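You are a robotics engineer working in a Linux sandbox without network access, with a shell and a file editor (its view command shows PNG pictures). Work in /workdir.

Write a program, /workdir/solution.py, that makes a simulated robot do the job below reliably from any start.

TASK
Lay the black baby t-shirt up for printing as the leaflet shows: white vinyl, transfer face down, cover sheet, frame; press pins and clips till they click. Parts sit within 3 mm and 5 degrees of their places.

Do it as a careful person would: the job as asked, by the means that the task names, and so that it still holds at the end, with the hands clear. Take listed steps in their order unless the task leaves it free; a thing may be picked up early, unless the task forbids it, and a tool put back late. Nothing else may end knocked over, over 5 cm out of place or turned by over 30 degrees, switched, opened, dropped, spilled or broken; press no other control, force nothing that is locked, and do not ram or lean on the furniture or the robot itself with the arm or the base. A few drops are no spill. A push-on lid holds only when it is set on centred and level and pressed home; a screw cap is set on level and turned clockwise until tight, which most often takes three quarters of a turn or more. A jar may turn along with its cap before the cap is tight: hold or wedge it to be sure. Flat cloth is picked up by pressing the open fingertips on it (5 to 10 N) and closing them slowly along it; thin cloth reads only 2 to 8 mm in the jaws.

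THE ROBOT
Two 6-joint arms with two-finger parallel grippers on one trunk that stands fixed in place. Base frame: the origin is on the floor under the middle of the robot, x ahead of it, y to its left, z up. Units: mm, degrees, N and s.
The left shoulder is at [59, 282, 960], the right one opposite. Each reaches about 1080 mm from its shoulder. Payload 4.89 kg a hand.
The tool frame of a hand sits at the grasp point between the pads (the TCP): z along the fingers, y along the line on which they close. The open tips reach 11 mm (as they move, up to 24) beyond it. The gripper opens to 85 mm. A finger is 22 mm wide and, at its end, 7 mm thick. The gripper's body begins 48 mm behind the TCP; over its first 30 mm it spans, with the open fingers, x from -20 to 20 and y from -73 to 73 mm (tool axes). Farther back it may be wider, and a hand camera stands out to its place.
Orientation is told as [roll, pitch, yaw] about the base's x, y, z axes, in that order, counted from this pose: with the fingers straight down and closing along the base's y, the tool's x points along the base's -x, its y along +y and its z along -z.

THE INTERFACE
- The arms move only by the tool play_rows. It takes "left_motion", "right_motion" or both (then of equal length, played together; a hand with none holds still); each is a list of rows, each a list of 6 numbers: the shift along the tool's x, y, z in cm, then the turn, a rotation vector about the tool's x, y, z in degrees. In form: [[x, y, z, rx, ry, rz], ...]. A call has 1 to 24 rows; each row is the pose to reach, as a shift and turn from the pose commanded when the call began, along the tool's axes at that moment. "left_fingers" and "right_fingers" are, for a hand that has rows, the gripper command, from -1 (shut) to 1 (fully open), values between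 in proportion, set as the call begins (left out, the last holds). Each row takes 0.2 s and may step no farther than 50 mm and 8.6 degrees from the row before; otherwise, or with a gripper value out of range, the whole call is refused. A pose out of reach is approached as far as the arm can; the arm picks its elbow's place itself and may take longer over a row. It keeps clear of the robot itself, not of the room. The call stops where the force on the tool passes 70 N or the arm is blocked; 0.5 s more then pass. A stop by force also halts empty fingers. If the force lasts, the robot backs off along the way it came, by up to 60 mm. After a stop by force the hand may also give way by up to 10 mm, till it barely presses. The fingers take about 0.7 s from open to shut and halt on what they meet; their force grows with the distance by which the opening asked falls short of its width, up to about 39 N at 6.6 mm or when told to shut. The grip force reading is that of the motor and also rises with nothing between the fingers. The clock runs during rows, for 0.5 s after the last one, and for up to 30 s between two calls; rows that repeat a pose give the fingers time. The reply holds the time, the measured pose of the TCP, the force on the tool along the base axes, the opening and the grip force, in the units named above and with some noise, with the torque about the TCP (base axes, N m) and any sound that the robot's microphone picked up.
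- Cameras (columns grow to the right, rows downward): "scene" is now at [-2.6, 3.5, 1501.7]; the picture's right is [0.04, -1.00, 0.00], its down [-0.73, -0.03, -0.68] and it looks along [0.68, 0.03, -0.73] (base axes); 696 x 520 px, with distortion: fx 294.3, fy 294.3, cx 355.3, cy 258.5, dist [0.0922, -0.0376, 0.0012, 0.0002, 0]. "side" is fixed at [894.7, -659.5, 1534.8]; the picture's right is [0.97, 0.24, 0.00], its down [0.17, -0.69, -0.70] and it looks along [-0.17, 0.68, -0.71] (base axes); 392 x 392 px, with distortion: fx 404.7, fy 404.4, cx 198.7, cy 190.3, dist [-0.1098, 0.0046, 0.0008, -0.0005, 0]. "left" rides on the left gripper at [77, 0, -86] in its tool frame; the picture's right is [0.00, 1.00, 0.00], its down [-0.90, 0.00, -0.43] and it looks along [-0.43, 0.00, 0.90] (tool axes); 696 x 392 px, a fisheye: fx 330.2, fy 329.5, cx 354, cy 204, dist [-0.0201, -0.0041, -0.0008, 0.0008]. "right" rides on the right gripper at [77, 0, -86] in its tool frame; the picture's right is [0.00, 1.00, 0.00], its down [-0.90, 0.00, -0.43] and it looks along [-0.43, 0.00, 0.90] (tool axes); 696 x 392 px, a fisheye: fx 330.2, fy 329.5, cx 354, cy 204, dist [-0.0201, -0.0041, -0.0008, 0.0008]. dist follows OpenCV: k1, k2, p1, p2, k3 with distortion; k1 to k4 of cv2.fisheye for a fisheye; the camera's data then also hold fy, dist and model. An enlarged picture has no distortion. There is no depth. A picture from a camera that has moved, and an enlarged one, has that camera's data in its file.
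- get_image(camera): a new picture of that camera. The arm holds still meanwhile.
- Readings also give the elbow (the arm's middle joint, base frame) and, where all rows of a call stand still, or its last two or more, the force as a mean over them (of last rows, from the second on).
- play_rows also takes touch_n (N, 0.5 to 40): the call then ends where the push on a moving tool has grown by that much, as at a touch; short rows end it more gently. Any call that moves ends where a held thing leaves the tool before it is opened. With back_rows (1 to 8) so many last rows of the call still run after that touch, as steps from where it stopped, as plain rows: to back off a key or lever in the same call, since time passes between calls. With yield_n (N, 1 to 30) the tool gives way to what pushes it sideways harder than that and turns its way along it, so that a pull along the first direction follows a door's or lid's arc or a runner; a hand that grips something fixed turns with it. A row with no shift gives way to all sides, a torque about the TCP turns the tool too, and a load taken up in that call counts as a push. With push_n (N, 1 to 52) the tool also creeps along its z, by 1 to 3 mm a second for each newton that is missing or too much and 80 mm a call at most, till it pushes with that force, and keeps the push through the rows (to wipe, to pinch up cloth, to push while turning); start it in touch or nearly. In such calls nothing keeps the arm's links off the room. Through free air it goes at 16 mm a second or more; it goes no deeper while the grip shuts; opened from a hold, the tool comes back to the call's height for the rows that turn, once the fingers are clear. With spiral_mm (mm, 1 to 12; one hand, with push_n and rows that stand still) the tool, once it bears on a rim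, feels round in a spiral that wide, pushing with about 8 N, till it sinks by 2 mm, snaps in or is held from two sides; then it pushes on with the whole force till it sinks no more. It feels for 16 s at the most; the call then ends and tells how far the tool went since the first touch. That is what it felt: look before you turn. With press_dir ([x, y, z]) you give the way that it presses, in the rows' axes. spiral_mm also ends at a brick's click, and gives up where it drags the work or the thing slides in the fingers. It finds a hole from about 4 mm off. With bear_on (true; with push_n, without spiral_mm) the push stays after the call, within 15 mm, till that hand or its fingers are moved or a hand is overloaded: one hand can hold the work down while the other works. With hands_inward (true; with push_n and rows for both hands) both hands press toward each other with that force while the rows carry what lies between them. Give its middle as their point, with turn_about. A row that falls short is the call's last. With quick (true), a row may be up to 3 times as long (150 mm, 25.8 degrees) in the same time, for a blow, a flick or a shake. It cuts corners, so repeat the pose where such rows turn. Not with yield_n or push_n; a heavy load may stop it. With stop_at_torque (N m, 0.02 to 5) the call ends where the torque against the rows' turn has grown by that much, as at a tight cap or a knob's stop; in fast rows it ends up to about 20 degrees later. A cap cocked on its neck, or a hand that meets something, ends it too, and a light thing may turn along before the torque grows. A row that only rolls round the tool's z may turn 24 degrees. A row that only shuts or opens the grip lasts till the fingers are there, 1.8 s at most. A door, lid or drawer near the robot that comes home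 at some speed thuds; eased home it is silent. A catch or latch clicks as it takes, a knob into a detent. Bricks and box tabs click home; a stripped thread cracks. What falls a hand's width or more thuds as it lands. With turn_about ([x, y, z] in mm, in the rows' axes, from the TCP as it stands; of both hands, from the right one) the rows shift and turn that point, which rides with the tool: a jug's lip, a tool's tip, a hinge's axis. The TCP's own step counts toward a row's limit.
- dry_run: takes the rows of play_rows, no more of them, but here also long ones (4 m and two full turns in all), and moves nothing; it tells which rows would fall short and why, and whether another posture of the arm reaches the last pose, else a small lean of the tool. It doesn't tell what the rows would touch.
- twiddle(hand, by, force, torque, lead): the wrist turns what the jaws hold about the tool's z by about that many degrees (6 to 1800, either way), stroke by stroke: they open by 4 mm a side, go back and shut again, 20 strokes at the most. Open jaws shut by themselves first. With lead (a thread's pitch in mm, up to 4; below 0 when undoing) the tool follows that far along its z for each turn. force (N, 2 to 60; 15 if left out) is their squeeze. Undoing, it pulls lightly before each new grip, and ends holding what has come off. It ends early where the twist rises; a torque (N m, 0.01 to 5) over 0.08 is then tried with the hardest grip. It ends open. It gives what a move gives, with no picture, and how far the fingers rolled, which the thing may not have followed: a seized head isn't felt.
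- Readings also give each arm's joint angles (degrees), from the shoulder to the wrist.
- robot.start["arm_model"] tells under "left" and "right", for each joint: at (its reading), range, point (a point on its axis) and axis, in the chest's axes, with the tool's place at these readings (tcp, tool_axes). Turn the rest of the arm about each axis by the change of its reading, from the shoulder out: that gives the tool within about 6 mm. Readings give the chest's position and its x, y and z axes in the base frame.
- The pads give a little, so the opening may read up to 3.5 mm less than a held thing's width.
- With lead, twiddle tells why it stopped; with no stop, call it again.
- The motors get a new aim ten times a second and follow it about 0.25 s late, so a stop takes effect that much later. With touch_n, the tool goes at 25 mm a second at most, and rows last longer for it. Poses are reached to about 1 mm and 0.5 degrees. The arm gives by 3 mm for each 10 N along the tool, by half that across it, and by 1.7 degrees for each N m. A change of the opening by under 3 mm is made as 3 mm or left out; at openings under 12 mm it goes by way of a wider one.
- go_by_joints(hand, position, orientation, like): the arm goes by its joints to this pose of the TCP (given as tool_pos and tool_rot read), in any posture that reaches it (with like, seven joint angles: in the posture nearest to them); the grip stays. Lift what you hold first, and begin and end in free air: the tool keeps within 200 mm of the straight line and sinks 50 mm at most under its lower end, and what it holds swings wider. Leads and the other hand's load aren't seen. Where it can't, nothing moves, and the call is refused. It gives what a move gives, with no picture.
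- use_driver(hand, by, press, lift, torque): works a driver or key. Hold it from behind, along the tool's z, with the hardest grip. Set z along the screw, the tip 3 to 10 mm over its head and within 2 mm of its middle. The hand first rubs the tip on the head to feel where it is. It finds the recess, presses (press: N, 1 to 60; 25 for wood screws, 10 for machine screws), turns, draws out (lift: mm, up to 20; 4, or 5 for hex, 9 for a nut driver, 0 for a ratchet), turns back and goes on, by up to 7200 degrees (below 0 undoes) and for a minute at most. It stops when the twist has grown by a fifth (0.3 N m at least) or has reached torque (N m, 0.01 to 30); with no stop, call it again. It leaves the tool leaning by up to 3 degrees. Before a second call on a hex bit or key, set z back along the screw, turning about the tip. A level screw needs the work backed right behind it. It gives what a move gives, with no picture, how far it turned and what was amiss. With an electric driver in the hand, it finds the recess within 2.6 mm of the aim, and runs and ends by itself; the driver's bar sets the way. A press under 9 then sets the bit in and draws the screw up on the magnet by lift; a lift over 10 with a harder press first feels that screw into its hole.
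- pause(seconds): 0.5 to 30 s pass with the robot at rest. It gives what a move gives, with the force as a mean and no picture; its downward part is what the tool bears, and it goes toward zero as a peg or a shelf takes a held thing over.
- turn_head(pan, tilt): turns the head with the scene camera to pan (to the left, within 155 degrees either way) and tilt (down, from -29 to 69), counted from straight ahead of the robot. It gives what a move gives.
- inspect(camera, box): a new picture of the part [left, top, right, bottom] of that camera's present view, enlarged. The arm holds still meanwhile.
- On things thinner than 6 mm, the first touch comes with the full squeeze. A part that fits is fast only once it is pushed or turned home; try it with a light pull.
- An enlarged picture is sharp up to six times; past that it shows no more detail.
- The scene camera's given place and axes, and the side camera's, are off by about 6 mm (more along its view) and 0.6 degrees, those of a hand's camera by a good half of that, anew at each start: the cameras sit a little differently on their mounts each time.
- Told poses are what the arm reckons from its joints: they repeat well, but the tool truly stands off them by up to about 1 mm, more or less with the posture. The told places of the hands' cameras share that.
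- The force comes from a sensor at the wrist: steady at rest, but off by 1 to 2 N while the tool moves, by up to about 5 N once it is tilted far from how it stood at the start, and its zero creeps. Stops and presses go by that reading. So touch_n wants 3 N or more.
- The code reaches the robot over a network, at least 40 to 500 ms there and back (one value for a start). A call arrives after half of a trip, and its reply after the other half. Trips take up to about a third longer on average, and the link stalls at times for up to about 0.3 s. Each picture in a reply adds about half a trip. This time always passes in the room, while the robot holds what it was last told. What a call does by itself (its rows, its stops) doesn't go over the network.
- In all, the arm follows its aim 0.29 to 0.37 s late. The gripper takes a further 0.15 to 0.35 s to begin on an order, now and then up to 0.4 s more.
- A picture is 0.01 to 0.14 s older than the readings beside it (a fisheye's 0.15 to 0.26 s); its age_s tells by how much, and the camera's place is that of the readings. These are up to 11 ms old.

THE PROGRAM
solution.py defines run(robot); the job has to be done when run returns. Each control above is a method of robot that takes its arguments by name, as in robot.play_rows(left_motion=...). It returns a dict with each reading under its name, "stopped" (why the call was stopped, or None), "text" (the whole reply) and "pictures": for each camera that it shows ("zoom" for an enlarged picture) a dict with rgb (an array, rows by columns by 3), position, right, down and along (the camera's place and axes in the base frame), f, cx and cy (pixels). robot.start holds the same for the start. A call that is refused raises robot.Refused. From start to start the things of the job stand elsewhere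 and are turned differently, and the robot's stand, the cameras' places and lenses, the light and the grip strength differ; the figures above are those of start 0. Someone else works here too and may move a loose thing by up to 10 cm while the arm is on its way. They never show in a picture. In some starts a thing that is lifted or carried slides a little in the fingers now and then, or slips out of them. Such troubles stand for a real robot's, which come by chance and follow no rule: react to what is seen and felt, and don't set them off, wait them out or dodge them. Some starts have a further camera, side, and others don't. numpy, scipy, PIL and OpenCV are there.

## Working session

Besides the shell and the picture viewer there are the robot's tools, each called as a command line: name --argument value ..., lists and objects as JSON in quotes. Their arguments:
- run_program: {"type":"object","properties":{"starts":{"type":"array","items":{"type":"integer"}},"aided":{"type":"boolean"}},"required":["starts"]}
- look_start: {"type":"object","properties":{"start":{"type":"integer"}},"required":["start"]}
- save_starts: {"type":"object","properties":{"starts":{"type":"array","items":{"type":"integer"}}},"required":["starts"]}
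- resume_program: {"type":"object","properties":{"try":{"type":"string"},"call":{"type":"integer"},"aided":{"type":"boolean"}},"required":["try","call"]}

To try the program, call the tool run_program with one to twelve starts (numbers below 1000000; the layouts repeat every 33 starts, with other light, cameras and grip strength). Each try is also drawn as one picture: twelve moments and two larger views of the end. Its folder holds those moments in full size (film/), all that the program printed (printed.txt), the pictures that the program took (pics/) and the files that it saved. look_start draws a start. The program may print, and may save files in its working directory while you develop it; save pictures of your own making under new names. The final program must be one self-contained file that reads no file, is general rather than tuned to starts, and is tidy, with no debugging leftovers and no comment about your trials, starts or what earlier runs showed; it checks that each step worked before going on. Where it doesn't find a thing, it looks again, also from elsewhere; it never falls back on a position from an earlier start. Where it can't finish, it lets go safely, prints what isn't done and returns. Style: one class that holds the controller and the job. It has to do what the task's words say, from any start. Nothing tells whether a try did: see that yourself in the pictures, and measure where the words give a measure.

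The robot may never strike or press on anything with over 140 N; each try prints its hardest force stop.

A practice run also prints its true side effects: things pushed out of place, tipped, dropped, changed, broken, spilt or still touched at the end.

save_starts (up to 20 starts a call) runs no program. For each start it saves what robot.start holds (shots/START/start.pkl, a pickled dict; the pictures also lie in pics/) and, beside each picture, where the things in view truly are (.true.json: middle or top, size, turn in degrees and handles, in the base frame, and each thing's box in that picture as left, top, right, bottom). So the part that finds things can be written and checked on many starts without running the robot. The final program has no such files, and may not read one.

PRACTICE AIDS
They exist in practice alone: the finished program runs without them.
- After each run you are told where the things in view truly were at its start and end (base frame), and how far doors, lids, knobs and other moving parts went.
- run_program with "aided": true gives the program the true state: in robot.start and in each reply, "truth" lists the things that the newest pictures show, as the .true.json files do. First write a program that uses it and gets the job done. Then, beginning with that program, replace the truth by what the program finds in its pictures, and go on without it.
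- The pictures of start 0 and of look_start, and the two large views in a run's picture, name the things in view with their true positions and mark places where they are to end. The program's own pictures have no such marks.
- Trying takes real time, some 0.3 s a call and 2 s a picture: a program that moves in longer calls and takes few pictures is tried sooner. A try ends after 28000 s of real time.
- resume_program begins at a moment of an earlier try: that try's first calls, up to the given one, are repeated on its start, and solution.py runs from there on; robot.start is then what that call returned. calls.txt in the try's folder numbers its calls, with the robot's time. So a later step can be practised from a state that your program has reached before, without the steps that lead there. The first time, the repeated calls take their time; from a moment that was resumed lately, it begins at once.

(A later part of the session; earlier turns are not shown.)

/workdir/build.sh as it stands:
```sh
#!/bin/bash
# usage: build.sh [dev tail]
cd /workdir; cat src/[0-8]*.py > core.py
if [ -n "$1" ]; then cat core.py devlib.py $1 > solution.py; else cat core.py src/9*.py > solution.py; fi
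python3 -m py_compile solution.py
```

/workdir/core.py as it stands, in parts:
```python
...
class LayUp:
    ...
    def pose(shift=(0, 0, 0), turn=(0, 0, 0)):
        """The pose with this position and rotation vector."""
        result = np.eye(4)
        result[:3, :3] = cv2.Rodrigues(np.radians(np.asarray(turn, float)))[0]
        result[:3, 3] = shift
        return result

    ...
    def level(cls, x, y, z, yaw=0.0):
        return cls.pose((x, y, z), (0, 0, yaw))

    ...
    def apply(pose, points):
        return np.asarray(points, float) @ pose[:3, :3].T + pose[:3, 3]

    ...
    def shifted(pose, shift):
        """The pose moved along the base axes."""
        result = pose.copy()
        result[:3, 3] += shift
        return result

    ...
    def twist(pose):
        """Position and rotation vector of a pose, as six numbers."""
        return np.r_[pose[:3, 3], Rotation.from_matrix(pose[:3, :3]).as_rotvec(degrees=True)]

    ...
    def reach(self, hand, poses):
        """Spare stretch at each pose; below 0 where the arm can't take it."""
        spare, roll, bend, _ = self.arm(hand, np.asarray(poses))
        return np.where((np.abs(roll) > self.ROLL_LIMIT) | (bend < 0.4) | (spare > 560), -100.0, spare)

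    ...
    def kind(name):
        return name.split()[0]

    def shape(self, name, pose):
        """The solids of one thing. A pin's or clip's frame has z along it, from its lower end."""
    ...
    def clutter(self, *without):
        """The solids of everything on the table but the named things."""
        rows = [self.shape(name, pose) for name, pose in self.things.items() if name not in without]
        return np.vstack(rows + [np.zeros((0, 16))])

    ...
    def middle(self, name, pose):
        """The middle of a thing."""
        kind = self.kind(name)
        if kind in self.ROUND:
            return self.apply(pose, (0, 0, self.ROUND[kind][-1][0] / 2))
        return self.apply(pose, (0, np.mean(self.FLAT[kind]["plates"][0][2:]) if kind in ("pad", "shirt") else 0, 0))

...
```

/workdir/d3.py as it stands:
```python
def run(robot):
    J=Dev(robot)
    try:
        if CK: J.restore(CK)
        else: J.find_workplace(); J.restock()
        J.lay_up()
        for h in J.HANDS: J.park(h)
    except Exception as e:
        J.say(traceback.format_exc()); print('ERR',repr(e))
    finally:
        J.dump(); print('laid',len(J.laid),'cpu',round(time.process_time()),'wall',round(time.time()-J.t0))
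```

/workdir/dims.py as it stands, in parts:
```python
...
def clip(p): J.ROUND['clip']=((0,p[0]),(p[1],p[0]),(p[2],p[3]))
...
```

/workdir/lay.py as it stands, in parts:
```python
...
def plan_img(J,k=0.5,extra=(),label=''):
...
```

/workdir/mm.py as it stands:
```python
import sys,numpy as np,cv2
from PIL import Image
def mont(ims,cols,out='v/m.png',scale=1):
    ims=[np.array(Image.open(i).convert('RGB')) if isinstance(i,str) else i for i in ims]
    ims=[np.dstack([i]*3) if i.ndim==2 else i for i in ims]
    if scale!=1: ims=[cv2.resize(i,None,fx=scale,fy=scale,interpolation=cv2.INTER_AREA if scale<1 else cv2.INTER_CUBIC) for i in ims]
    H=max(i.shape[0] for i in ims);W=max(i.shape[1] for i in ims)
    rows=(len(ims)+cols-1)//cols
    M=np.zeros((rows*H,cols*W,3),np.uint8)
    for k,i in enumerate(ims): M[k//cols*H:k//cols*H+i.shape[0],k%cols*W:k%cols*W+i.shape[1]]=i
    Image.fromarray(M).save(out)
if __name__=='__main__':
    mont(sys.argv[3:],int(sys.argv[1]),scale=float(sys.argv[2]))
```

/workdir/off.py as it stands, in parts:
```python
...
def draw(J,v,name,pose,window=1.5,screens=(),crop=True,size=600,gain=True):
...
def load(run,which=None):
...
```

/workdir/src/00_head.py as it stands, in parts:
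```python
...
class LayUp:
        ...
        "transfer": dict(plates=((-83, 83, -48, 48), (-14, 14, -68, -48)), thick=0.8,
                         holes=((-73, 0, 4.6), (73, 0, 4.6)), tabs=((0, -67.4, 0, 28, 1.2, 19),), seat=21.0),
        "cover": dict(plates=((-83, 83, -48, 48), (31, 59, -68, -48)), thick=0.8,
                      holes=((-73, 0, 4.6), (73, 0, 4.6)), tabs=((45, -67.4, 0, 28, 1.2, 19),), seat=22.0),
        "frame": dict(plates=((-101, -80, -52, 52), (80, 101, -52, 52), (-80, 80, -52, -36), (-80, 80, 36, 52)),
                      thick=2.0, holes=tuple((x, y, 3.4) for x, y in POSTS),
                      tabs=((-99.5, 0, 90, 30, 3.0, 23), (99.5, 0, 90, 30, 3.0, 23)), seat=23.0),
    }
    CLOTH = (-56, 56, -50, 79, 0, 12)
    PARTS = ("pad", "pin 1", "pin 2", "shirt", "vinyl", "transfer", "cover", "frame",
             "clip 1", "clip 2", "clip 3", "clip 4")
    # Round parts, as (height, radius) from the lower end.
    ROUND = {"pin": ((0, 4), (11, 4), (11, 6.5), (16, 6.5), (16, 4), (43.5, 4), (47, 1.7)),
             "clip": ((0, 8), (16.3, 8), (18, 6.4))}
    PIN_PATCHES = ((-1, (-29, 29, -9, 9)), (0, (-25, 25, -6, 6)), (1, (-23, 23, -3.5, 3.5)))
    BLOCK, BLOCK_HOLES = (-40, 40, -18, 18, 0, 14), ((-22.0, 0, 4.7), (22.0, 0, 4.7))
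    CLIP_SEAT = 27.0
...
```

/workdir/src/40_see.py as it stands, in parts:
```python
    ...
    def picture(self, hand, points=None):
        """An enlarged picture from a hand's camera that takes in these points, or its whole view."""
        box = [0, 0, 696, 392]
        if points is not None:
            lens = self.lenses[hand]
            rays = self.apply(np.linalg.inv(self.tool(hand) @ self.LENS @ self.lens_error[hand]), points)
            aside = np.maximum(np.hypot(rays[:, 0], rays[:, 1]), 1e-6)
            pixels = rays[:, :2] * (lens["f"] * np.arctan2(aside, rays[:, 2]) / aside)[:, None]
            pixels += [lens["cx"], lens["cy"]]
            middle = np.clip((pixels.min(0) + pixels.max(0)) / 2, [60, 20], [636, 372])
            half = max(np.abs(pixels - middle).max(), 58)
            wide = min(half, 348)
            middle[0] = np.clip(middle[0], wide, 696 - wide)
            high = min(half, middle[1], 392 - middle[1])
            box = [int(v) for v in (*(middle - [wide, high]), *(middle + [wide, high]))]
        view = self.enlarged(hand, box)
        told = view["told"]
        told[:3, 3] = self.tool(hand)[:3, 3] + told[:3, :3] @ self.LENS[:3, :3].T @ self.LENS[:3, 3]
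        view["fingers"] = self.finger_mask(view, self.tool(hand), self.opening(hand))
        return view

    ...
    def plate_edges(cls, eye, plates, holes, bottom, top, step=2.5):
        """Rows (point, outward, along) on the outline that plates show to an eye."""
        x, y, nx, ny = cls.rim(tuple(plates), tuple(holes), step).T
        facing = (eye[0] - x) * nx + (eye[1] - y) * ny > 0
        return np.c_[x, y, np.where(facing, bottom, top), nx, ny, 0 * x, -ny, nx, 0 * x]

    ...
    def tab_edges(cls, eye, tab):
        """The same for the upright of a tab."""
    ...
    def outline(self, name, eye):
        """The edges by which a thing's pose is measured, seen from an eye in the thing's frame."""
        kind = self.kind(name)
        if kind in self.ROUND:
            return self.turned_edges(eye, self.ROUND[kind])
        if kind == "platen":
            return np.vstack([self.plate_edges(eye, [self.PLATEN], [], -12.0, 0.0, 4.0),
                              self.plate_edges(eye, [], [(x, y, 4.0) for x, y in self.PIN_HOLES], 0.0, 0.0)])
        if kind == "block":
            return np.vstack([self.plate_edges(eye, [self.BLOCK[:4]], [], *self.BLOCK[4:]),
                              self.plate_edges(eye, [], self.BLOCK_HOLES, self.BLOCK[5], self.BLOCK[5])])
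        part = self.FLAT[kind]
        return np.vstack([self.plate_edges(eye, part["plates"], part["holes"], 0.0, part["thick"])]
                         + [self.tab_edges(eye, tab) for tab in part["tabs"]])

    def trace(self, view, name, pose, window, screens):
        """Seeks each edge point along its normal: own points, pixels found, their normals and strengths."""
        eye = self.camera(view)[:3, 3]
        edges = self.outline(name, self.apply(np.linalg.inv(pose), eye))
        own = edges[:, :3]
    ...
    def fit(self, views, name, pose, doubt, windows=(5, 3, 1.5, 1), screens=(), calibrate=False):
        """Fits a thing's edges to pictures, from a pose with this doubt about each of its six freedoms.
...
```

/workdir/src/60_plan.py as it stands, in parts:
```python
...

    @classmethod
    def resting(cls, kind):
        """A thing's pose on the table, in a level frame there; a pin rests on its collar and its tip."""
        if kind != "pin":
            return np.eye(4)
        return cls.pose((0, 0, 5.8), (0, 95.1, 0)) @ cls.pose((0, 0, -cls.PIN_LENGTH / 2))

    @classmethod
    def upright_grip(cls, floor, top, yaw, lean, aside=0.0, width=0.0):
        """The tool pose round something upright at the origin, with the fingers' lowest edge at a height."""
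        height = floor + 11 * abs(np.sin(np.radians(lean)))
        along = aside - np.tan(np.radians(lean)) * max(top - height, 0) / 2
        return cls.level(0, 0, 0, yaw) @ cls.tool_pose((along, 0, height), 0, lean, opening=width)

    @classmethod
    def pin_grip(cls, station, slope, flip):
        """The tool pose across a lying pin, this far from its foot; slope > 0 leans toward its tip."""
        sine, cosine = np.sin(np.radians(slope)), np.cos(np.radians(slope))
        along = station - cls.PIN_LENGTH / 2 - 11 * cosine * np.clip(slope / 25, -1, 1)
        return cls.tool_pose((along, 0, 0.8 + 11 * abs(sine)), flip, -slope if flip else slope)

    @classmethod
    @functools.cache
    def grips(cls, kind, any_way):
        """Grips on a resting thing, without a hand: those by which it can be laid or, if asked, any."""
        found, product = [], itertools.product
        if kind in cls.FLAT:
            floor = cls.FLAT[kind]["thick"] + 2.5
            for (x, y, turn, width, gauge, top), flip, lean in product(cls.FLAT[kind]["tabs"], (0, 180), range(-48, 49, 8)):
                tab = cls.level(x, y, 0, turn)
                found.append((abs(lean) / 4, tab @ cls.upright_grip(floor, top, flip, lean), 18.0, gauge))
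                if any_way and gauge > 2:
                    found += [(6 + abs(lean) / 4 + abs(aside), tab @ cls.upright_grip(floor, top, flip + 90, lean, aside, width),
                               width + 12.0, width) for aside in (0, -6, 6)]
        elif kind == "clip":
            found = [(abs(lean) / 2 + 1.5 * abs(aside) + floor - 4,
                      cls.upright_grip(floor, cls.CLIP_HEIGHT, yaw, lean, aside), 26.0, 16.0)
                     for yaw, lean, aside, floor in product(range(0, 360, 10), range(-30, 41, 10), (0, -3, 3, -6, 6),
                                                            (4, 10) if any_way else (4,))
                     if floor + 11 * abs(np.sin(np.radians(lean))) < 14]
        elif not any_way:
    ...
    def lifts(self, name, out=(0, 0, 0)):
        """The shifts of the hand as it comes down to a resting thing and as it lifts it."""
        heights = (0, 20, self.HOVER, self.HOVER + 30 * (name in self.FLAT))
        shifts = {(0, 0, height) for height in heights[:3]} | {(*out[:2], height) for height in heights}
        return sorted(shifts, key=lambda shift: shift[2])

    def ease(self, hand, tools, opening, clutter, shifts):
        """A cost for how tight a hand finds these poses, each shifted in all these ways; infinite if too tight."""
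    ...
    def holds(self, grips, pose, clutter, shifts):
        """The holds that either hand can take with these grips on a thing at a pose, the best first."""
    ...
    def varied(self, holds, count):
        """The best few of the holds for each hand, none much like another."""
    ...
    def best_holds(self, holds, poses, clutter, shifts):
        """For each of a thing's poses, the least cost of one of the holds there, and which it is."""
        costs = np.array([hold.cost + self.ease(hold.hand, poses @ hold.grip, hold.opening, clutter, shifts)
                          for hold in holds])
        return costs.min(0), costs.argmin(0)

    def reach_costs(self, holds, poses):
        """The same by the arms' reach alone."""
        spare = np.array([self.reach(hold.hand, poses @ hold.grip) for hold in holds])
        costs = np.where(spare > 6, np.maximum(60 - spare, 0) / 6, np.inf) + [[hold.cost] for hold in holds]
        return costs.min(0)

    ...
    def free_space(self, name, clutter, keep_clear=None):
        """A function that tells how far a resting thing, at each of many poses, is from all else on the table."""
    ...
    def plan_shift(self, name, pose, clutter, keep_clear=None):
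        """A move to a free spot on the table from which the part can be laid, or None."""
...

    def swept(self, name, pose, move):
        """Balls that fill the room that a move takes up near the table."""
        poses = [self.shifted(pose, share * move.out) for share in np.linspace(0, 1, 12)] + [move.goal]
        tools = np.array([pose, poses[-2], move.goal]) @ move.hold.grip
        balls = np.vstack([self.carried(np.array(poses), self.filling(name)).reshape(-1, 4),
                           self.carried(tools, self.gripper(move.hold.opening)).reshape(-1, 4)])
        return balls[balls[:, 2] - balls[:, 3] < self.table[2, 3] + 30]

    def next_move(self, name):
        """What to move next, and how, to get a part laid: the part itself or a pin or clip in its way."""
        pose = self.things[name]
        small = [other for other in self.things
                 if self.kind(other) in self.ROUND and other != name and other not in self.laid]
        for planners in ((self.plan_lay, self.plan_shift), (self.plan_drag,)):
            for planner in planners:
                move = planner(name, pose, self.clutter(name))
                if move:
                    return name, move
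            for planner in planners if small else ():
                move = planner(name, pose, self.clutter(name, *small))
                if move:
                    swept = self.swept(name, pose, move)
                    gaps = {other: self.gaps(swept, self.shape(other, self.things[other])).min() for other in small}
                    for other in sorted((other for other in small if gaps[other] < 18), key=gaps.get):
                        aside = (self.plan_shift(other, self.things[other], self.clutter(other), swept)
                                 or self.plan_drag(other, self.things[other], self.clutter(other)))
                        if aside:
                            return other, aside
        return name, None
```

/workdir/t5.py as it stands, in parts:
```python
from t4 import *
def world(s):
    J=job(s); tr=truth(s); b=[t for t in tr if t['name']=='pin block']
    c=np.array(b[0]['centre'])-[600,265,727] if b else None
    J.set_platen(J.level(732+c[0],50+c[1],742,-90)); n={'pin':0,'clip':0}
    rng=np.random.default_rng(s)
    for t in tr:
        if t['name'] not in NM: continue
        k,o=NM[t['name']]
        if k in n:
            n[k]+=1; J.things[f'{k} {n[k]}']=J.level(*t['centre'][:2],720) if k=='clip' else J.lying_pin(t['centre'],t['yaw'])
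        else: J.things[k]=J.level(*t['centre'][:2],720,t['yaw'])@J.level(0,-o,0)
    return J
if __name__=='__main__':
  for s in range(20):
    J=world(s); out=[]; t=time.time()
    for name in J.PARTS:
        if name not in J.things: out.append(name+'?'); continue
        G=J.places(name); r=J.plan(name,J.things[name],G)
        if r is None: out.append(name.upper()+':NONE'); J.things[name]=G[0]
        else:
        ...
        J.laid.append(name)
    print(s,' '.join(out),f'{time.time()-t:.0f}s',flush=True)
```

```bash
cd /workdir; python3 - <<'E'
import re
s=open('src/40_see.py').read()
s=s.replace('''        part = self.FLAT[kind]
        return np.vstack([self.plate_edges(eye, part["plates"], part["holes"], 0.0, part["thick"])]
                         + [self.tab_edges(eye, tab) for tab in part["tabs"]])
''','''        part = self.FLAT[kind]
        edges = np.vstack([self.plate_edges(eye, part["plates"], part["holes"], 0.0, part["thick"])]
                          + [self.tab_edges(eye, tab) for tab in part["tabs"]])
        if kind == "pad" and self.held and self.held["name"] == name:
            across = self.held["hold"].grip[:3, 1]
            edges[:, :3] -= self.PAD_SQUASH * np.outer((edges[:, :3] - (*part["tabs"][0][:2], 0)) @ across, across)
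        return edges
''')
s=s.replace('''            wide = min(half, 348)
''','''            wide = min(half, 250)
''')
open('src/40_see.py','w').write(s)
s=open('src/00_head.py').read()
s=s.replace('''    CLOTH = (''','''    PAD_SQUASH = 0.165  # by this share the soft pad shortens between the fingers
    CLOTH = (''')
open('src/00_head.py','w').write(s)
E
./build.sh d3.py
cat > t7.py <<'E'
from off import *
import sys
for r in range(33,41):
    J,V=load(f'023_start{r}',lambda v:v['held'] and v['held']['name']=='pad')
    for v in V:
        if 'tones' not in v: continue
        h=dict(v['held']); h['hold']=J.Hold(*h['hold']); J.held=h; J.lens_error=v['lens_error']
        out=[]
        for k in (0.05,.10,.14,.155,.165,.175,.19):
            J.PAD_SQUASH=k
            p,s=J.fit([v],'pad',v['tool']@h['pose'],[2,.2,2,3,3,1],(7,4,2,1.2,1)); out.append(round(s,2))
        J.PAD_SQUASH=.165
        p,s=J.fit([v],'pad',v['tool']@h['pose'],[2,.2,2,3,3,1],(7,4,2,1.2,1))
        print(r,v['n'],h['hold'].width,v['rgb'].shape[:2],round(v['f']),out,J.twist(np.linalg.inv(v['tool']@np.linalg.inv(h['hold'].grip))@p))
E
python3 t7.py
```

```text
33 73 26 (696, 696) 252 [0.19, 0.27, 0.31, 0.28, 0.28, 0.28, 0.34] [-0.48 -0.31 -2.79  2.39 -0.81  0.11]
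33 104 26 (696, 696) 242 [0.25, 0.26, 0.33, 0.33, 0.34, 0.33, 0.38] [-1.56  0.01  0.1  -0.33 -0.18  0.24]
34 91 3.0 (696, 696) 258 [0.48, 0.52, 0.58, 0.8, 0.97, 0.86, 0.62] [-0.79  0.11 -3.06  0.61 -3.   -0.31]
34 93 3.0 (696, 696) 256 [0.4, 0.41, 0.45, 0.72, 0.81, 0.79, 0.7] [-0.74 -0.01 -2.93  1.66 -2.95 -0.47]
34 95 3.0 (696, 696) 162 [0.63, 0.51, 0.55, 0.68, 0.82, 0.81, 0.59] [-0.67  0.   -2.72  1.78 -2.92 -0.34]
35 69 3.0 (696, 696) 274 [0.55, 0.62, 0.61, 0.82, 0.98, 0.86, 0.79] [-0.35  0.04  0.38  0.26 -0.21  0.04]
35 71 3.0 (696, 696) 305 [0.43, 0.44, 0.72, 0.72, 0.71, 0.71, 0.75] [-0.59  0.    0.09 -0.23 -0.11  0.06]
35 73 3.0 (696, 696) 277 [0.61, 0.58, 0.58, 0.78, 0.79, 0.68, 0.62] [-0.57 -0.03  0.64  0.05 -0.48  0.02]
36 68 3.0 (696, 696) 267 [0.74, 0.54, 0.65, 0.98, 0.91, 0.81, 0.76] [ 0.12  0.05  0.26 -0.01 -0.13  0.21]
36 70 3.0 (696, 696) 285 [0.39, 0.43, 0.62, 0.85, 0.93, 0.95, 0.97] [-0.   -0.01  0.23 -0.11 -0.13  0.16]
36 72 3.0 (696, 696) 162 [0.59, 0.68, 0.66, 0.78, 0.78, 0.69, 0.64] [-0.13 -0.05  0.47  0.34 -0.31  0.12]
37 395 3.0 (696, 696) 307 [0.48, 0.55, 0.97, 1.0, 1.0, 1.0, 1.0] [ 0.28  0.   -0.54  0.09 -0.05  0.03]
37 397 3.0 (696, 696) 249 [0.52, 0.57, 0.97, 1.0, 1.0, 1.0, 1.0] [-0.41  0.   -1.14 -0.08  0.04 -0.11]
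37 399 3.0 (696, 696) 270 [0.85, 0.8, 0.7, 0.87, 0.95, 0.95, 0.94] [-0.02 -0.01 -0.98 -0.6   0.68 -0.23]
38 65 3.0 (696, 696) 266 [0.46, 0.55, 0.67, 0.74, 0.93, 0.92, 0.77] [-0.07  0.09 -0.45  1.31  0.06 -0.32]
38 67 3.0 (696, 696) 275 [0.48, 0.53, 0.55, 0.7, 0.77, 0.85, 0.81] [-0.28  0.01 -0.86  1.16 -0.18 -0.19]
38 69 3.0 (696, 696) 162 [0.68, 0.54, 0.7, 0.79, 0.92, 0.94, 0.78] [-0.41  0.02 -0.45  1.17 -0.38 -0.25]
39 70 3.0 (696, 696) 256 [0.5, 0.53, 0.63, 0.8, 0.84, 0.72, 0.68] [-0.37  0.02 -0.59  0.24 -0.17 -0.06]
39 72 3.0 (696, 696) 256 [0.41, 0.43, 0.55, 0.62, 0.71, 0.67, 0.59] [-0.36 -0.   -0.28  1.2   0.18 -0.31]
39 74 3.0 (696, 696) 162 [0.74, 0.56, 0.67, 0.75, 0.91, 0.89, 0.78] [-0.49  0.02  0.12  1.15 -0.4  -0.28]
40 70 3.0 (696, 696) 269 [0.59, 0.62, 0.87, 0.96, 0.98, 0.98, 0.77] [ 1.39 -0.01  0.05  0.1  -0.46  0.2 ]
40 72 3.0 (696, 696) 239 [0.55, 0.56, 0.97, 0.95, 0.98, 0.97, 0.94] [ 0.43  0.01 -0.98  0.06 -0.48  0.18]
40 74 3.0 (696, 696) 162 [0.53, 0.57, 0.76, 0.85, 0.88, 0.9, 0.84] [ 1.16  0.   -1.19 -0.34 -0.25 -0.08]
```

```bash
cd /workdir; cat > t7.py <<'E'
from off import *
import sys
ims=[]
for r in (33,37):
    J,V=load(f'023_start{r}',lambda v:v['held'] and v['held']['name']=='pad' and v['held']['hold'][4]>20)
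    for v in V:
        if 'tones' not in v: continue
        h=dict(v['held']); h['hold']=J.Hold(*h['hold']); J.held=h; J.lens_error=v['lens_error']
        out=[]
        for k in (0,0.02,0.05,.08,.10,.14,.165,.19,.22,.25,.3):
            J.PAD_SQUASH=k
            p,s=J.fit([v],'pad',v['tool']@h['pose'],[2,2,2,5,5,2],(9,7,4,2,1.2,1)); out.append((round(s,2),k,p))
        s,k,p=max(out,key=lambda o:o[0]); J.PAD_SQUASH=k
        print(r,v['n'],v['opening'],[o[0] for o in out],J.twist(np.linalg.inv(v['tool']@np.linalg.inv(h['hold'].grip))@p),[(t['tilt']) for t in v['truth'] if 'pad' in t['name']])
        ims.append(draw(J,v,'pad',p,size=500))
mont(ims,3)
E
python3 t7.py; grep -n -A7 "MOVE pad shift" runs/023_start33/printed.txt runs/023_start37/printed.txt | cut -c1-200
```

```text
33 73 23.5 [0.17, 0.17, 0.18, 0.24, 0.26, 0.26, 0.27, 0.31, 0.33, 0.32, 0.35] [-2.77  0.54  0.79 -1.13 -3.77 -2.09] [30]
33 104 23.1 [0.24, 0.23, 0.14, 0.18, 0.13, 0.15, 0.18, 0.35, 0.24, 0.25, 0.21] [-0.87  0.03  0.49 -0.59 -0.01  0.42] [30]
runs/023_start33/printed.txt:3:[62 t=144] MOVE pad shift left lean 0.0 w 26 out [0. 0. 0.] from [727. 234. 720.  -9.   0.] goal [722. 243. 720. -90.   0.]
runs/023_start33/printed.txt-4-[64 t=150] remeasure pad 0.92 [-0.09  0.36  0.34 -0.    0.   -0.07]
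runs/023_start33/printed.txt-5-[64 t=150]    borne 0.75
runs/023_start33/printed.txt-6-[69 t=161] down False [ 0.64  0.37 -0.01] [-0.7  0.   0.3]
runs/023_start33/printed.txt-7-[70 t=162] width 23.5 9.8 [-0.2 -0.1  0.4]
runs/023_start33/printed.txt-8-[72 t=166] lifted 23.5 [ 0.1 -0.5 -1.5] [0.09, -0.01, -0.01]
runs/023_start33/printed.txt-9-[73 t=166]       true-model pad [  2.5   9.9 -41.1] tilt 30 0 yaw -8.0 -9
runs/023_start33/printed.txt-10-[73 t=166] hold 0.18 [-0.9   0.01 -1.11  1.28  0.62  0.58]
--
runs/023_start33/printed.txt:14:[96 t=227] MOVE pad shift left lean -16.0 w 26 out [0. 0. 0.] from [731. 260. 720.  -8.   0.] goal [758. 291. 720. 150.   0.]
runs/023_start33/printed.txt-15-[98 t=234] remeasure pad 0.91 [-0.24  0.08  0.28 -0.    0.   -0.03]
runs/023_start33/printed.txt-16-[98 t=234]    borne 0.75
runs/023_start33/printed.txt-17-[100 t=241] down False [ 0.04  0.39 -0.17] [-0.4  0.1  0.2]
runs/023_start33/printed.txt-18-[101 t=242] width 23.5 10.4 [-0.8 -0.1  0.6]
runs/023_start33/printed.txt-19-[103 t=246] lifted 23.1 [-0.2  0.1 -1.5] [0.04, -0.05, -0.01]
runs/023_start33/printed.txt-20-[104 t=246]       true-model pad [  1.6  11.3 -40.3] tilt 30 0 yaw -8.0 -8
runs/023_start33/printed.txt-21-[104 t=246] hold 0.23 [-0.43 -0.    0.12 -0.4  -0.64  0.19]
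```

View /workdir/v/m.png

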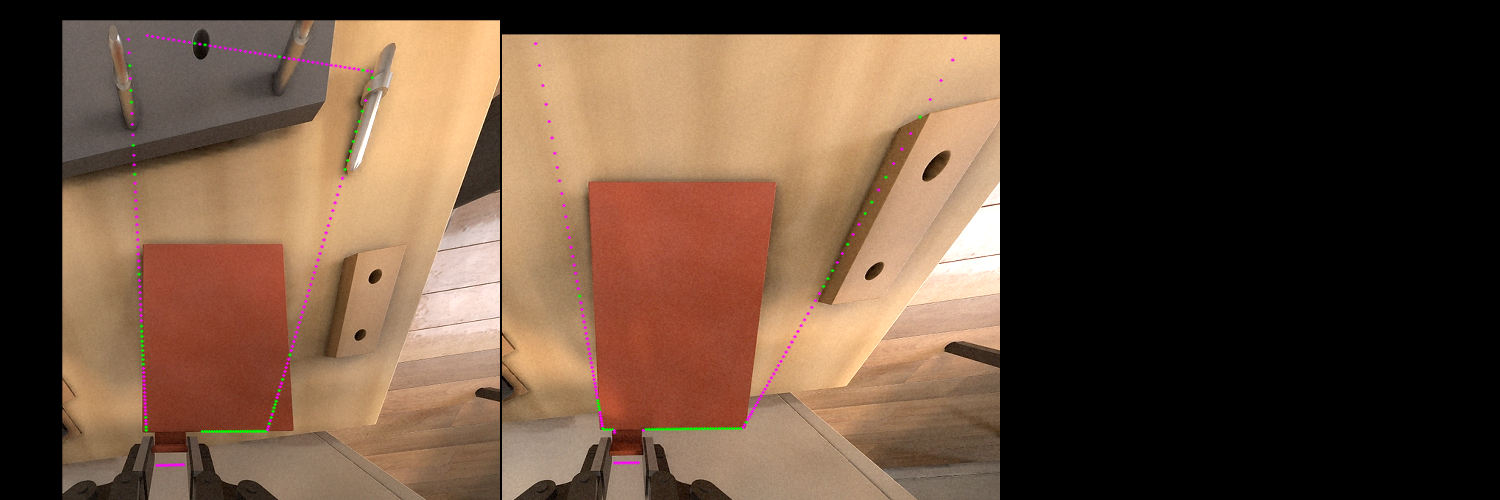

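```bash
cd /workdir; for r in 33 34 35 36 37 38 39 40; do echo "== $r"; grep -E "SETBACK|left the tool|thud|ERR|Error|force" runs/023_start$r/printed.txt | cut -c1-220 | head -12; done; grep -hE " hold " runs/023_start3[589]/printed.txt | awk '{print}' | cut -c1-90 | head -60
```

```text
== 33
[73 t=166] SETBACK the pad is not in the fingers as it should be
[104 t=246] SETBACK the pad is not in the fingers as it should be
[468 t=984]    >> stopped in row 3 (left hand): the held thing left the tool; the commanded pose is now the measured one 44.4 85.1
[597 t=1240]    >> stopped in row 3 (left hand): the held thing left the tool; the commanded pose is now the measured one 44.4 85.1
[695 t=1439]    >> stopped in row 3 (left hand): the held thing left the tool; the commanded pose is now the measured one 41.6 85.1
[706 t=1460]    >> stopped in row 3 (left hand): the held thing left the tool; the commanded pose is now the measured one 44.4 85.1
== 34
[366 t=917] SETBACK no way was found to take the pin 2
[448 t=1140] SETBACK no way was found to take the pin 2
[467 t=1197] SETBACK no way was found to take the pin 2
[486 t=1252] SETBACK no way was found to take the pin 2
[505 t=1308] SETBACK no way was found to take the pin 2
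    raise RuntimeError(str(setback)) from None
RuntimeError: no way was found to take the pin 2
== 35
    raise RuntimeError(f"no free way for the {hand} hand")
RuntimeError: no free way for the left hand
== 36
[88 t=206] SETBACK the pin 2 could not be measured
[150 t=354] SETBACK the pin 2 could not be measured
[174 t=420] SETBACK the pin 2 could not be measured
[198 t=485] SETBACK the pin 2 could not be measured
[228 t=570]    >> stopped in row 17 (left hand): the held thing left the tool; the commanded pose is now the measured one 0.0 85.3
[228 t=570] SETBACK the pin 2 left the fingers
    raise RuntimeError(str(setback)) from None
RuntimeError: the pin 2 left the fingers
== 37
[362 t=841] SETBACK the pad is not where it was
[522 t=1170] SETBACK the shirt is not in the fingers as it should be
[564 t=1264] SETBACK the shirt is not in the fingers as it should be
[597 t=1342]    >> stops so far: 1, the hardest at 79 N | stopped in row 8 (left hand): the force on the tool passed its limit at 79 N (the readings are from after the stop); the commanded pose is now the measured one 36
[598 t=1344]    >> stops so far: 2, the hardest at 110 N | stopped in row 4 (left hand): the force on the tool passed its limit at 110 N (the readings are from after the stop); the commanded pose is now the measured one 
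[599 t=1345]    >> stops so far: 2, the hardest at 110 N | stopped in row 3 (left hand): the held thing left the tool; the commanded pose is now the measured one 31.6 85.3
    raise RuntimeError(f"the {hand} hand does not get to its place")
RuntimeError: the left hand does not get to its place
== 38
== 39
[93 t=221] SETBACK the fingertips did not land on the pin 1
[202 t=477] SETBACK the pin 2 could not be measured
[302 t=718]    >> stopped in row 3 (left hand): the held thing left the tool; the commanded pose is now the measured one 44.7 44.4
== 40
[127 t=254] SETBACK the pin 2 is not where it was
[150 t=312] SETBACK the pin 2 is not where it was
[173 t=370] SETBACK the pin 2 is not where it was
[196 t=428] SETBACK the pin 2 is not where it was
[219 t=487] SETBACK the pin 2 is not where it was
    raise RuntimeError(str(setback)) from None
RuntimeError: the pin 2 is not where it was
[69 t=168] hold 0.5 [-0.18  0.   -0.29  0.65 -0.26  0.04]
[71 t=172] hold 0.61 [-0.13 -0.01  1.   -1.4   0.01  0.1 ]
[73 t=175] hold 0.51 [ 0.04  0.   -0.35  1.03 -0.12  0.02]
[65 t=160] hold 0.58 [-1.03 -0.01  0.28 -1.02 -1.73  0.29]
[67 t=164] hold 0.43 [-0.04  0.   -0.78  0.96  0.79 -0.26]
[69 t=167] hold 0.45 [ 0.09 -0.    0.32  0.59  0.57 -0.23]
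[184 t=449] hold 0.8 [ 0.28  0.04 -0.38  0.02 -0.11  0.08]
[186 t=453] hold 0.79 [-0.13  0.02 -0.32  0.23 -0.09 -0.04]
[203 t=498] hold 0.94 [ 0.39 -0.02 -0.53  1.5  -0.46  0.62]
[206 t=508] hold 0.86 [-0.07 -0.01 -0.04  0.66 -0.14 -0.1 ]
[208 t=510] hold 0.9 [-0.19 -0.01  0.31  0.08  0.17 -0.13]
[227 t=551] hold 0.98 [-0.29  0.    0.25  0.22 -0.19  0.18]
[229 t=555] hold 0.96 [-0.09  0.   -0.09  0.27  0.11  0.06]
[231 t=557] hold 1.0 [-0.02 -0.   -0.06 -0.07  0.07  0.03]
[246 t=591] hold 1.0 [-0.18 -0.05 -0.78  0.1  -0.06 -0.14]
[248 t=596] hold 1.0 [-0.   -0.03  0.1  -0.18 -0.06 -0.08]
[250 t=598] hold 1.0 [-0.07 -0.01  0.06  0.23 -0.02 -0.  ]
[272 t=654] hold 1.0 [-0.36  0.02  0.13  0.    0.18  0.46]
[274 t=658] hold 0.97 [-0.06  0.02  0.02 -0.07 -0.01  0.03]
[276 t=660] hold 0.99 [-0.02  0.02 -0.02  0.14 -0.03 -0.07]
[294 t=705] hold 0.91 [ 0.35 -0.   -0.79 -0.07  0.18  0.03]
[296 t=709] hold 0.95 [-0.44 -0.02  0.09  0.18 -0.05  0.08]
[298 t=711] hold 0.97 [-0.04 -0.01 -0.19  0.01 -0.02  0.06]
[70 t=169] hold 0.46 [ 0.   -0.   -0.72  0.43 -0.03  0.  ]
[72 t=172] hold 0.37 [-0.   -0.    0.68  0.41 -0.1  -0.  ]
[74 t=175] hold 0.45 [ 0.22 -0.    0.41 -0.02  0.59 -0.12]
[315 t=750] hold 0.88 [-0.35 -0.02 -0.61  0.51  0.17 -0.06]
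[317 t=754] hold 0.81 [ 0.03 -0.02 -1.65  1.92  1.73 -0.59]
[319 t=756] hold 0.78 [-0.02 -0.01 -0.2   0.32  0.28 -0.05]
[335 t=789] hold 1.0 [ 0.75  0.01 -0.14  0.02 -0.37 -0.33]
[337 t=793] hold 0.81 [-0.95 -0.02 -0.58  1.02  2.05  0.3 ]
[339 t=795] hold 0.9 [ 0.69  0.01  0.12 -0.4  -1.56 -0.04]
[356 t=828] hold 0.78 [-0.76 -0.05 -1.13  0.19  0.01  0.42]
[358 t=832] hold 0.89 [-0.08 -0.03  0.01  0.02 -0.16 -0.14]
[360 t=834] hold 0.98 [ 0.02 -0.03  0.13  0.24 -0.03 -0.03]
[381 t=873] hold 0.96 [ 0.23  0.08  0.59 -0.48  0.   -0.31]
[383 t=877] hold 0.94 [ 0.07  0.09 -0.08  0.03  0.04  0.04]
[385 t=879] hold 0.91 [ 0.11  0.04 -0.08 -0.08  0.02  0.03]
[406 t=923] hold 0.65 [ 0.74 -0.    0.74  0.18  1.21 -0.01]
[408 t=926] hold 0.71 [-1.   -0.   -1.07  0.28 -0.84  0.44]
[410 t=928] hold 0.73 [-0.67 -0.08  0.93  1.1   0.24 -0.61]
```

```bash
cd /workdir; python3 - <<'E'
s=open('src/60_plan.py').read()
old=s[s.index('    @classmethod\n    @functools.cache\n    def presses'):s.index('    def swept')]
new='''    @classmethod
    @functools.cache
    def presses(cls):
        """Ways to set the fingertips on the shirt's cloth, for dragging it."""
        x0, x1, y0, y1, _, top = cls.CLOTH
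        found = []
        for x, y, yaw, lean, opening in itertools.product(
                np.linspace(x0 + 14, x1 - 14, 5), np.linspace(y0 + 14, y1 - 14, 5), range(0, 360, 15),
                range(-48, 49, 12), (0.0, 44.0)):
            grip = cls.level(x, y, 0, yaw) @ cls.upright_grip(top, 0, 0, lean, width=opening)
            tips = cls.apply(cls.level(x, y, 0, yaw), [(0, -opening / 2, 0), (0, opening / 2, 0)])[:, :2]
            if np.all((tips > (x0 + 12, y0 + 12)) & (tips < (x1 - 12, y1 - 12))):
                off_centre = np.hypot(x - (x0 + x1) / 2, y - (y0 + y1) / 2)
                found.append(cls.Hold(abs(lean) / 8 + off_centre / 8 + 5 * (opening == 0), None, grip, opening, 0.0))
        return found

    def plan_drag(self, name, pose, clutter):
        """A straight drag of the shirt under the fingertips to where it can be gripped, or None."""
        if name != "shirt":
            return None
        clearance = self.free_space(name, clutter)
        start = clearance(pose[None])[0]
        lengths, shifts = np.arange(10.0, 300, 10), []
        for heading in np.radians(np.arange(0, 360, 5)):
            way = np.outer(lengths, (np.cos(heading), np.sin(heading), 0))
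            free = clearance(np.array([self.shifted(pose, shift) for shift in way]))
            fine = np.cumprod(free >= np.minimum(start - 2.5 + lengths / 30, 8)).astype(bool)
            shifts += [(length / 25 + 40 / np.clip(free[:i + 1], 2, 20).mean(), shift)
                       for i, (length, shift) in enumerate(zip(lengths[fine], way[fine]))]
        if not shifts:
            return None
        goals = np.array([self.shifted(pose, shift) for _, shift in shifts])
        grips = [grip._replace(hand=hand) for grip in sorted(self.grips(name, True), key=lambda grip: grip.cost)
                 for hand in self.HANDS]
        grips = self.varied(grips, 40)
        costs = np.array([cost for cost, _ in shifts])
        guess = costs + self.reach_costs(grips, goals)
        order = np.argsort(guess)[:min(np.isfinite(guess).sum(), 200)]
        if not len(order):
            return None
        totals = costs[order] + self.best_holds(grips, goals[order], clutter, self.lifts(name))[0]
        tools = pose @ np.array([press.grip for press in self.presses()])
        spares = np.max([self.reach(hand, tools) for hand in self.HANDS], 0)
        presses = sorted((press for press, spare in zip(self.presses(), spares) if spare > 6), key=lambda press: press.cost)
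        presses = self.holds(presses[:1500], pose, np.vstack([clutter, self.shape(name, pose)[-1:]]), self.lifts(name)[:3])
        for index in order[np.argsort(totals)[:min(np.isfinite(totals).sum(), 10)]]:
            shift = shifts[index][1] * min(1.0, self.DRAG_STEP / np.linalg.norm(shifts[index][1]))
            way = [shift / 2, shift, shift + (0, 0, self.HOVER)]
            for press in presses[:60]:
                if self.ease(press.hand, (pose @ press.grip)[None], press.opening, clutter, way)[0] < np.inf:
                    return self.Move("drag", press, self.shifted(pose, shift), shifts[index][1])
        return None

'''
s=s.replace(old,new)
s=s.replace('''                        aside = (self.plan_shift(other, self.things[other], self.clutter(other), swept)
                                 or self.plan_drag(other, self.things[other], self.clutter(other)))
''','''                        aside = self.plan_shift(other, self.things[other], self.clutter(other), swept)
''')
open('src/60_plan.py','w').write(s)
E
./build.sh d3.py; (python3 t6.py 0 1 2 3 4 5 6 7 8 9 > /tmp/a.txt &  python3 t6.py 10 11 12 13 14 15 16 17 18 19 > /tmp/b.txt; wait); cat /tmp/a.txt /tmp/b.txt
```

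```text
0 FAIL pad:shift:l0/w26/c8 pin 1:lay:r45/w8/c7/out2 pin 2:shift:l-0/w13/c2 shirt:lay:l16/w3/c19 clip 1:lay:r-10/w16/c23/out4 clip 2:lay:l0/w16/c4(15s) clip 3:lay:l0/w16/c4(13s) CLIP 4:NONE 46s
1 FAIL PIN 2:NONE shirt:drag:r-36/w0/c23/out210 shirt:drag:r-36/w0/c7/out120 shirt:shift:r-40/w36/c21(6s) frame:lay:r-8/w3/c10/out4 clip 1:lay:l0/w16/c4(10s) clip 2:lay:l0/w16/c4(11s) 40s
2 OK pin 2:shift:l-20/w13/c14 shirt:shift:l8/w3/c7(6s) frame:lay:l-8/w3/c12/out16 clip 1:lay:l0/w16/c4(9s) clip 2:lay:l0/w16/c4(8s) clip 4:lay:r0/w16/c4(6s) 36s
3 OK shirt:drag:l12/w0/c8/out170 shirt:shift:l24/w3/c12(6s) clip 1:lay:l0/w16/c7(5s) clip 2:lay:l10/w16/c21/out4 clip 4:lay:l0/w16/c5(6s) 29s
4 FAIL PAD:NONE pin 1:shift:l-0/w13/c2 shirt:drag:l36/w0/c7/out80 shirt:shift:l-8/w36/c9 frame:lay:r0/w3/c10/out4 clip 2:lay:l0/w16/c4(7s) clip 3:lay:l0/w16/c4(8s) clip 4:lay:r0/w16/c4(6s) 32s
5 OK pin 2:shift:l-20/w13/c6 shirt:shift:l8/w36/c13(7s) cover:lay:l0/w1/c5/out16 clip 1:lay:l-10/w16/c9(6s) clip 2:lay:r0/w16/c4(15s) clip 3:lay:l0/w16/c7(5s) clip 4:lay:r0/w16/c4(10s) 47s
6 FAIL PIN 1:NONE PIN 2:NONE shirt:drag:r36/w0/c10/out200 shirt:drag:l0/w0/c1/out110 clip 2:lay:l-10/w16/c9(5s) clip 3:lay:l0/w16/c4(12s) clip 4:lay:r0/w16/c4(15s) 45s
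7 OK pin 1:shift:l-0/w13/c3 shirt:drag:l48/w0/c14/out160 shirt:drag:l12/w0/c3/out80 shirt:shift:l0/w3/c2(8s) clip 3:lay:l0/w16/c6(7s) clip 4:lay:r0/w16/c4(7s) 39s
8 OK pin 2:shift:l-0/w47/c15 shirt:shift:l0/w36/c21(5s) clip 1:lay:l0/w16/c4(14s) clip 3:lay:l0/w16/c4(15s) clip 4:lay:l0/w16/c22/out2 44s
9 OK pad:shift:l0/w26/c16/out30(6s) pin 2:lay:r40/w8/c20 clip 1:shift:l0/w16/c1(8s) shirt:drag:l36/w0/c11/out200 shirt:drag:l0/w0/c2/out90 shirt:shift:l0/w3/c3(9s) frame:lay:r-16/w3/c13/out2 clip 1:lay:l0/w16/c4(16s) 57s
10 OK pin 1:shift:l0/w13/c2/out6 pin 2:shift:l-0/w13/c8 shirt:drag:l12/w0/c3/out120 clip 1:lay:l-30/w16/c22 clip 2:lay:r-10/w16/c26/out6(6s) clip 3:lay:l0/w16/c4(16s) clip 4:lay:l0/w16/c4(12s) 44s
11 OK pin 1:shift:l-20/w13/c6 pin 2:shift:r-40/w13/c15 shirt:drag:l48/w0/c10/out200 shirt:drag:l0/w0/c2/out110 clip 1:lay:l0/w16/c4(7s) clip 3:lay:l10/w16/c19(5s) clip 4:lay:r10/w16/c23/out4(8s) 33s
12 OK pad:shift:l0/w3/c1 shirt:drag:l48/w0/c10/out190 shirt:drag:l0/w0/c1/out100 shirt:shift:l0/w3/c2(5s) clip 1:lay:r0/w16/c4(6s) clip 2:lay:l10/w16/c26/out6 clip 4:lay:r0/w16/c4(7s) 39s
13 OK pad:shift:l-8/w26/c11 pin 1:shift:l-10/w13/c6 shirt:drag:l-36/w0/c6/out160 shirt:drag:l0/w0/c1/out70 frame:lay:l-16/w3/c12/out20 clip 1:lay:l0/w16/c4(7s) clip 2:lay:l0/w16/c4(5s) clip 3:lay:l-10/w16/c26/out6 clip 4:lay:r0/w16/c4(9s) 36s
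14 OK shirt:shift:l0/w3/c5 frame:lay:r-8/w3/c11/out14 clip 2:lay:l0/w16/c12/out4 clip 4:lay:r-10/w16/c21/out2 22s
15 OK pin 2:shift:r-0/w47/c15 clip 1:shift:l-20/w16/c12(5s) shirt:drag:l48/w0/c7/out190 shirt:drag:l0/w0/c1/out100 frame:lay:l0/w3/c10/out10 clip 1:lay:r0/w16/c4(7s) clip 2:lay:l0/w16/c4(15s) clip 3:lay:l0/w16/c4(12s) clip 4:lay:l0/w16/c7(5s) 52s
16 OK pad:lay:r40/w3/c23 pin 1:shift:l-0/w13/c2 shirt:shift:l0/w3/c3(7s) frame:lay:r-24/w3/c14/out2 clip 2:lay:l0/w16/c4(12s) clip 3:lay:r-10/w16/c13(7s) clip 4:lay:l0/w16/c4(15s) 49s
17 FAIL PIN 1:NONE shirt:drag:l48/w0/c14/out190 shirt:lay:r-40/w3/c20 clip 1:lay:l0/w16/c4(11s) clip 3:lay:r0/w16/c4(9s) clip 4:lay:r0/w16/c6(6s) 33s
18 OK shirt:drag:l12/w0/c12/out190 shirt:drag:l0/w0/c1/out100 shirt:shift:l0/w3/c2(6s) frame:lay:r-16/w3/c13/out8 clip 1:lay:l0/w16/c5(6s) clip 2:lay:r0/w16/c4(12s) clip 3:lay:r-10/w16/c21/out4 clip 4:lay:r0/w16/c4(15s) 51s
19 OK pin 1:shift:l-0/w13/c1 pin 2:shift:r0/w13/c3 shirt:drag:l-12/w0/c3/out140 shirt:shift:l16/w3/c10(8s) clip 1:lay:l0/w16/c5(5s) clip 2:lay:l0/w16/c4(11s) clip 4:lay:r0/w16/c5(8s) 45s
```

```bash
cd /workdir; cat > t7.py <<'E'
from lay import *
ims=[]
for s in (0,1,4,6,17,8):
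    J=world(s); ims.append(plan_img(J,k=0.85,label=f'{s}: {J.table[0,3]-108:.0f},{J.table[1,3]:.0f}'))
    P=np.linalg.inv(J.things['platen'])
    print(s,{n:(J.apply(P,J.middle(n,p))[:2].round().tolist(), round(np.degrees(np.arctan2(*(P@p)[1::-1,2])))) for n,p in J.things.items() if J.kind(n) in J.ROUND})
mont(ims,3)
E
python3 t7.py
```

```text
0 {'pin 1': ([4.0, -96.0], -100), 'pin 2': ([-103.0, -108.0], 173), 'clip 1': ([111.0, 42.0], 0), 'clip 2': ([51.0, -123.0], 0), 'clip 3': ([-53.0, -138.0], 0), 'clip 4': ([-54.0, 114.0], 0)}
1 {'pin 1': ([-172.0, 125.0], -122), 'pin 2': ([-40.0, -82.0], -17), 'clip 1': ([-88.0, -144.0], 0), 'clip 2': ([71.0, -130.0], 0), 'clip 3': ([-315.0, -141.0], 0), 'clip 4': ([230.0, -173.0], 0)}
4 {'pin 1': ([11.0, -99.0], 138), 'pin 2': ([-150.0, -94.0], -33), 'clip 1': ([-302.0, -123.0], 0), 'clip 2': ([-145.0, -147.0], 0), 'clip 3': ([91.0, -128.0], 0), 'clip 4': ([138.0, -175.0], 0)}
6 {'pin 1': ([-39.0, -79.0], -172), 'pin 2': ([-116.0, 6.0], 69), 'clip 1': ([78.0, -85.0], 0), 'clip 2': ([-293.0, -100.0], 0), 'clip 3': ([-8.0, -122.0], 0), 'clip 4': ([-72.0, -119.0], 0)}
17 {'pin 1': ([11.0, -76.0], 6), 'pin 2': ([44.0, -145.0], 160), 'clip 1': ([-60.0, -147.0], 0), 'clip 2': ([-311.0, -23.0], 0), 'clip 3': ([-217.0, -74.0], 0), 'clip 4': ([-120.0, -68.0], 0)}
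8 {'pin 1': ([30.0, -142.0], -6), 'pin 2': ([-10.0, -89.0], -9), 'clip 1': ([-25.0, -164.0], 0), 'clip 2': ([-126.0, 135.0], 0), 'clip 3': ([-91.0, -156.0], 0), 'clip 4': ([-113.0, 49.0], 0)}
```

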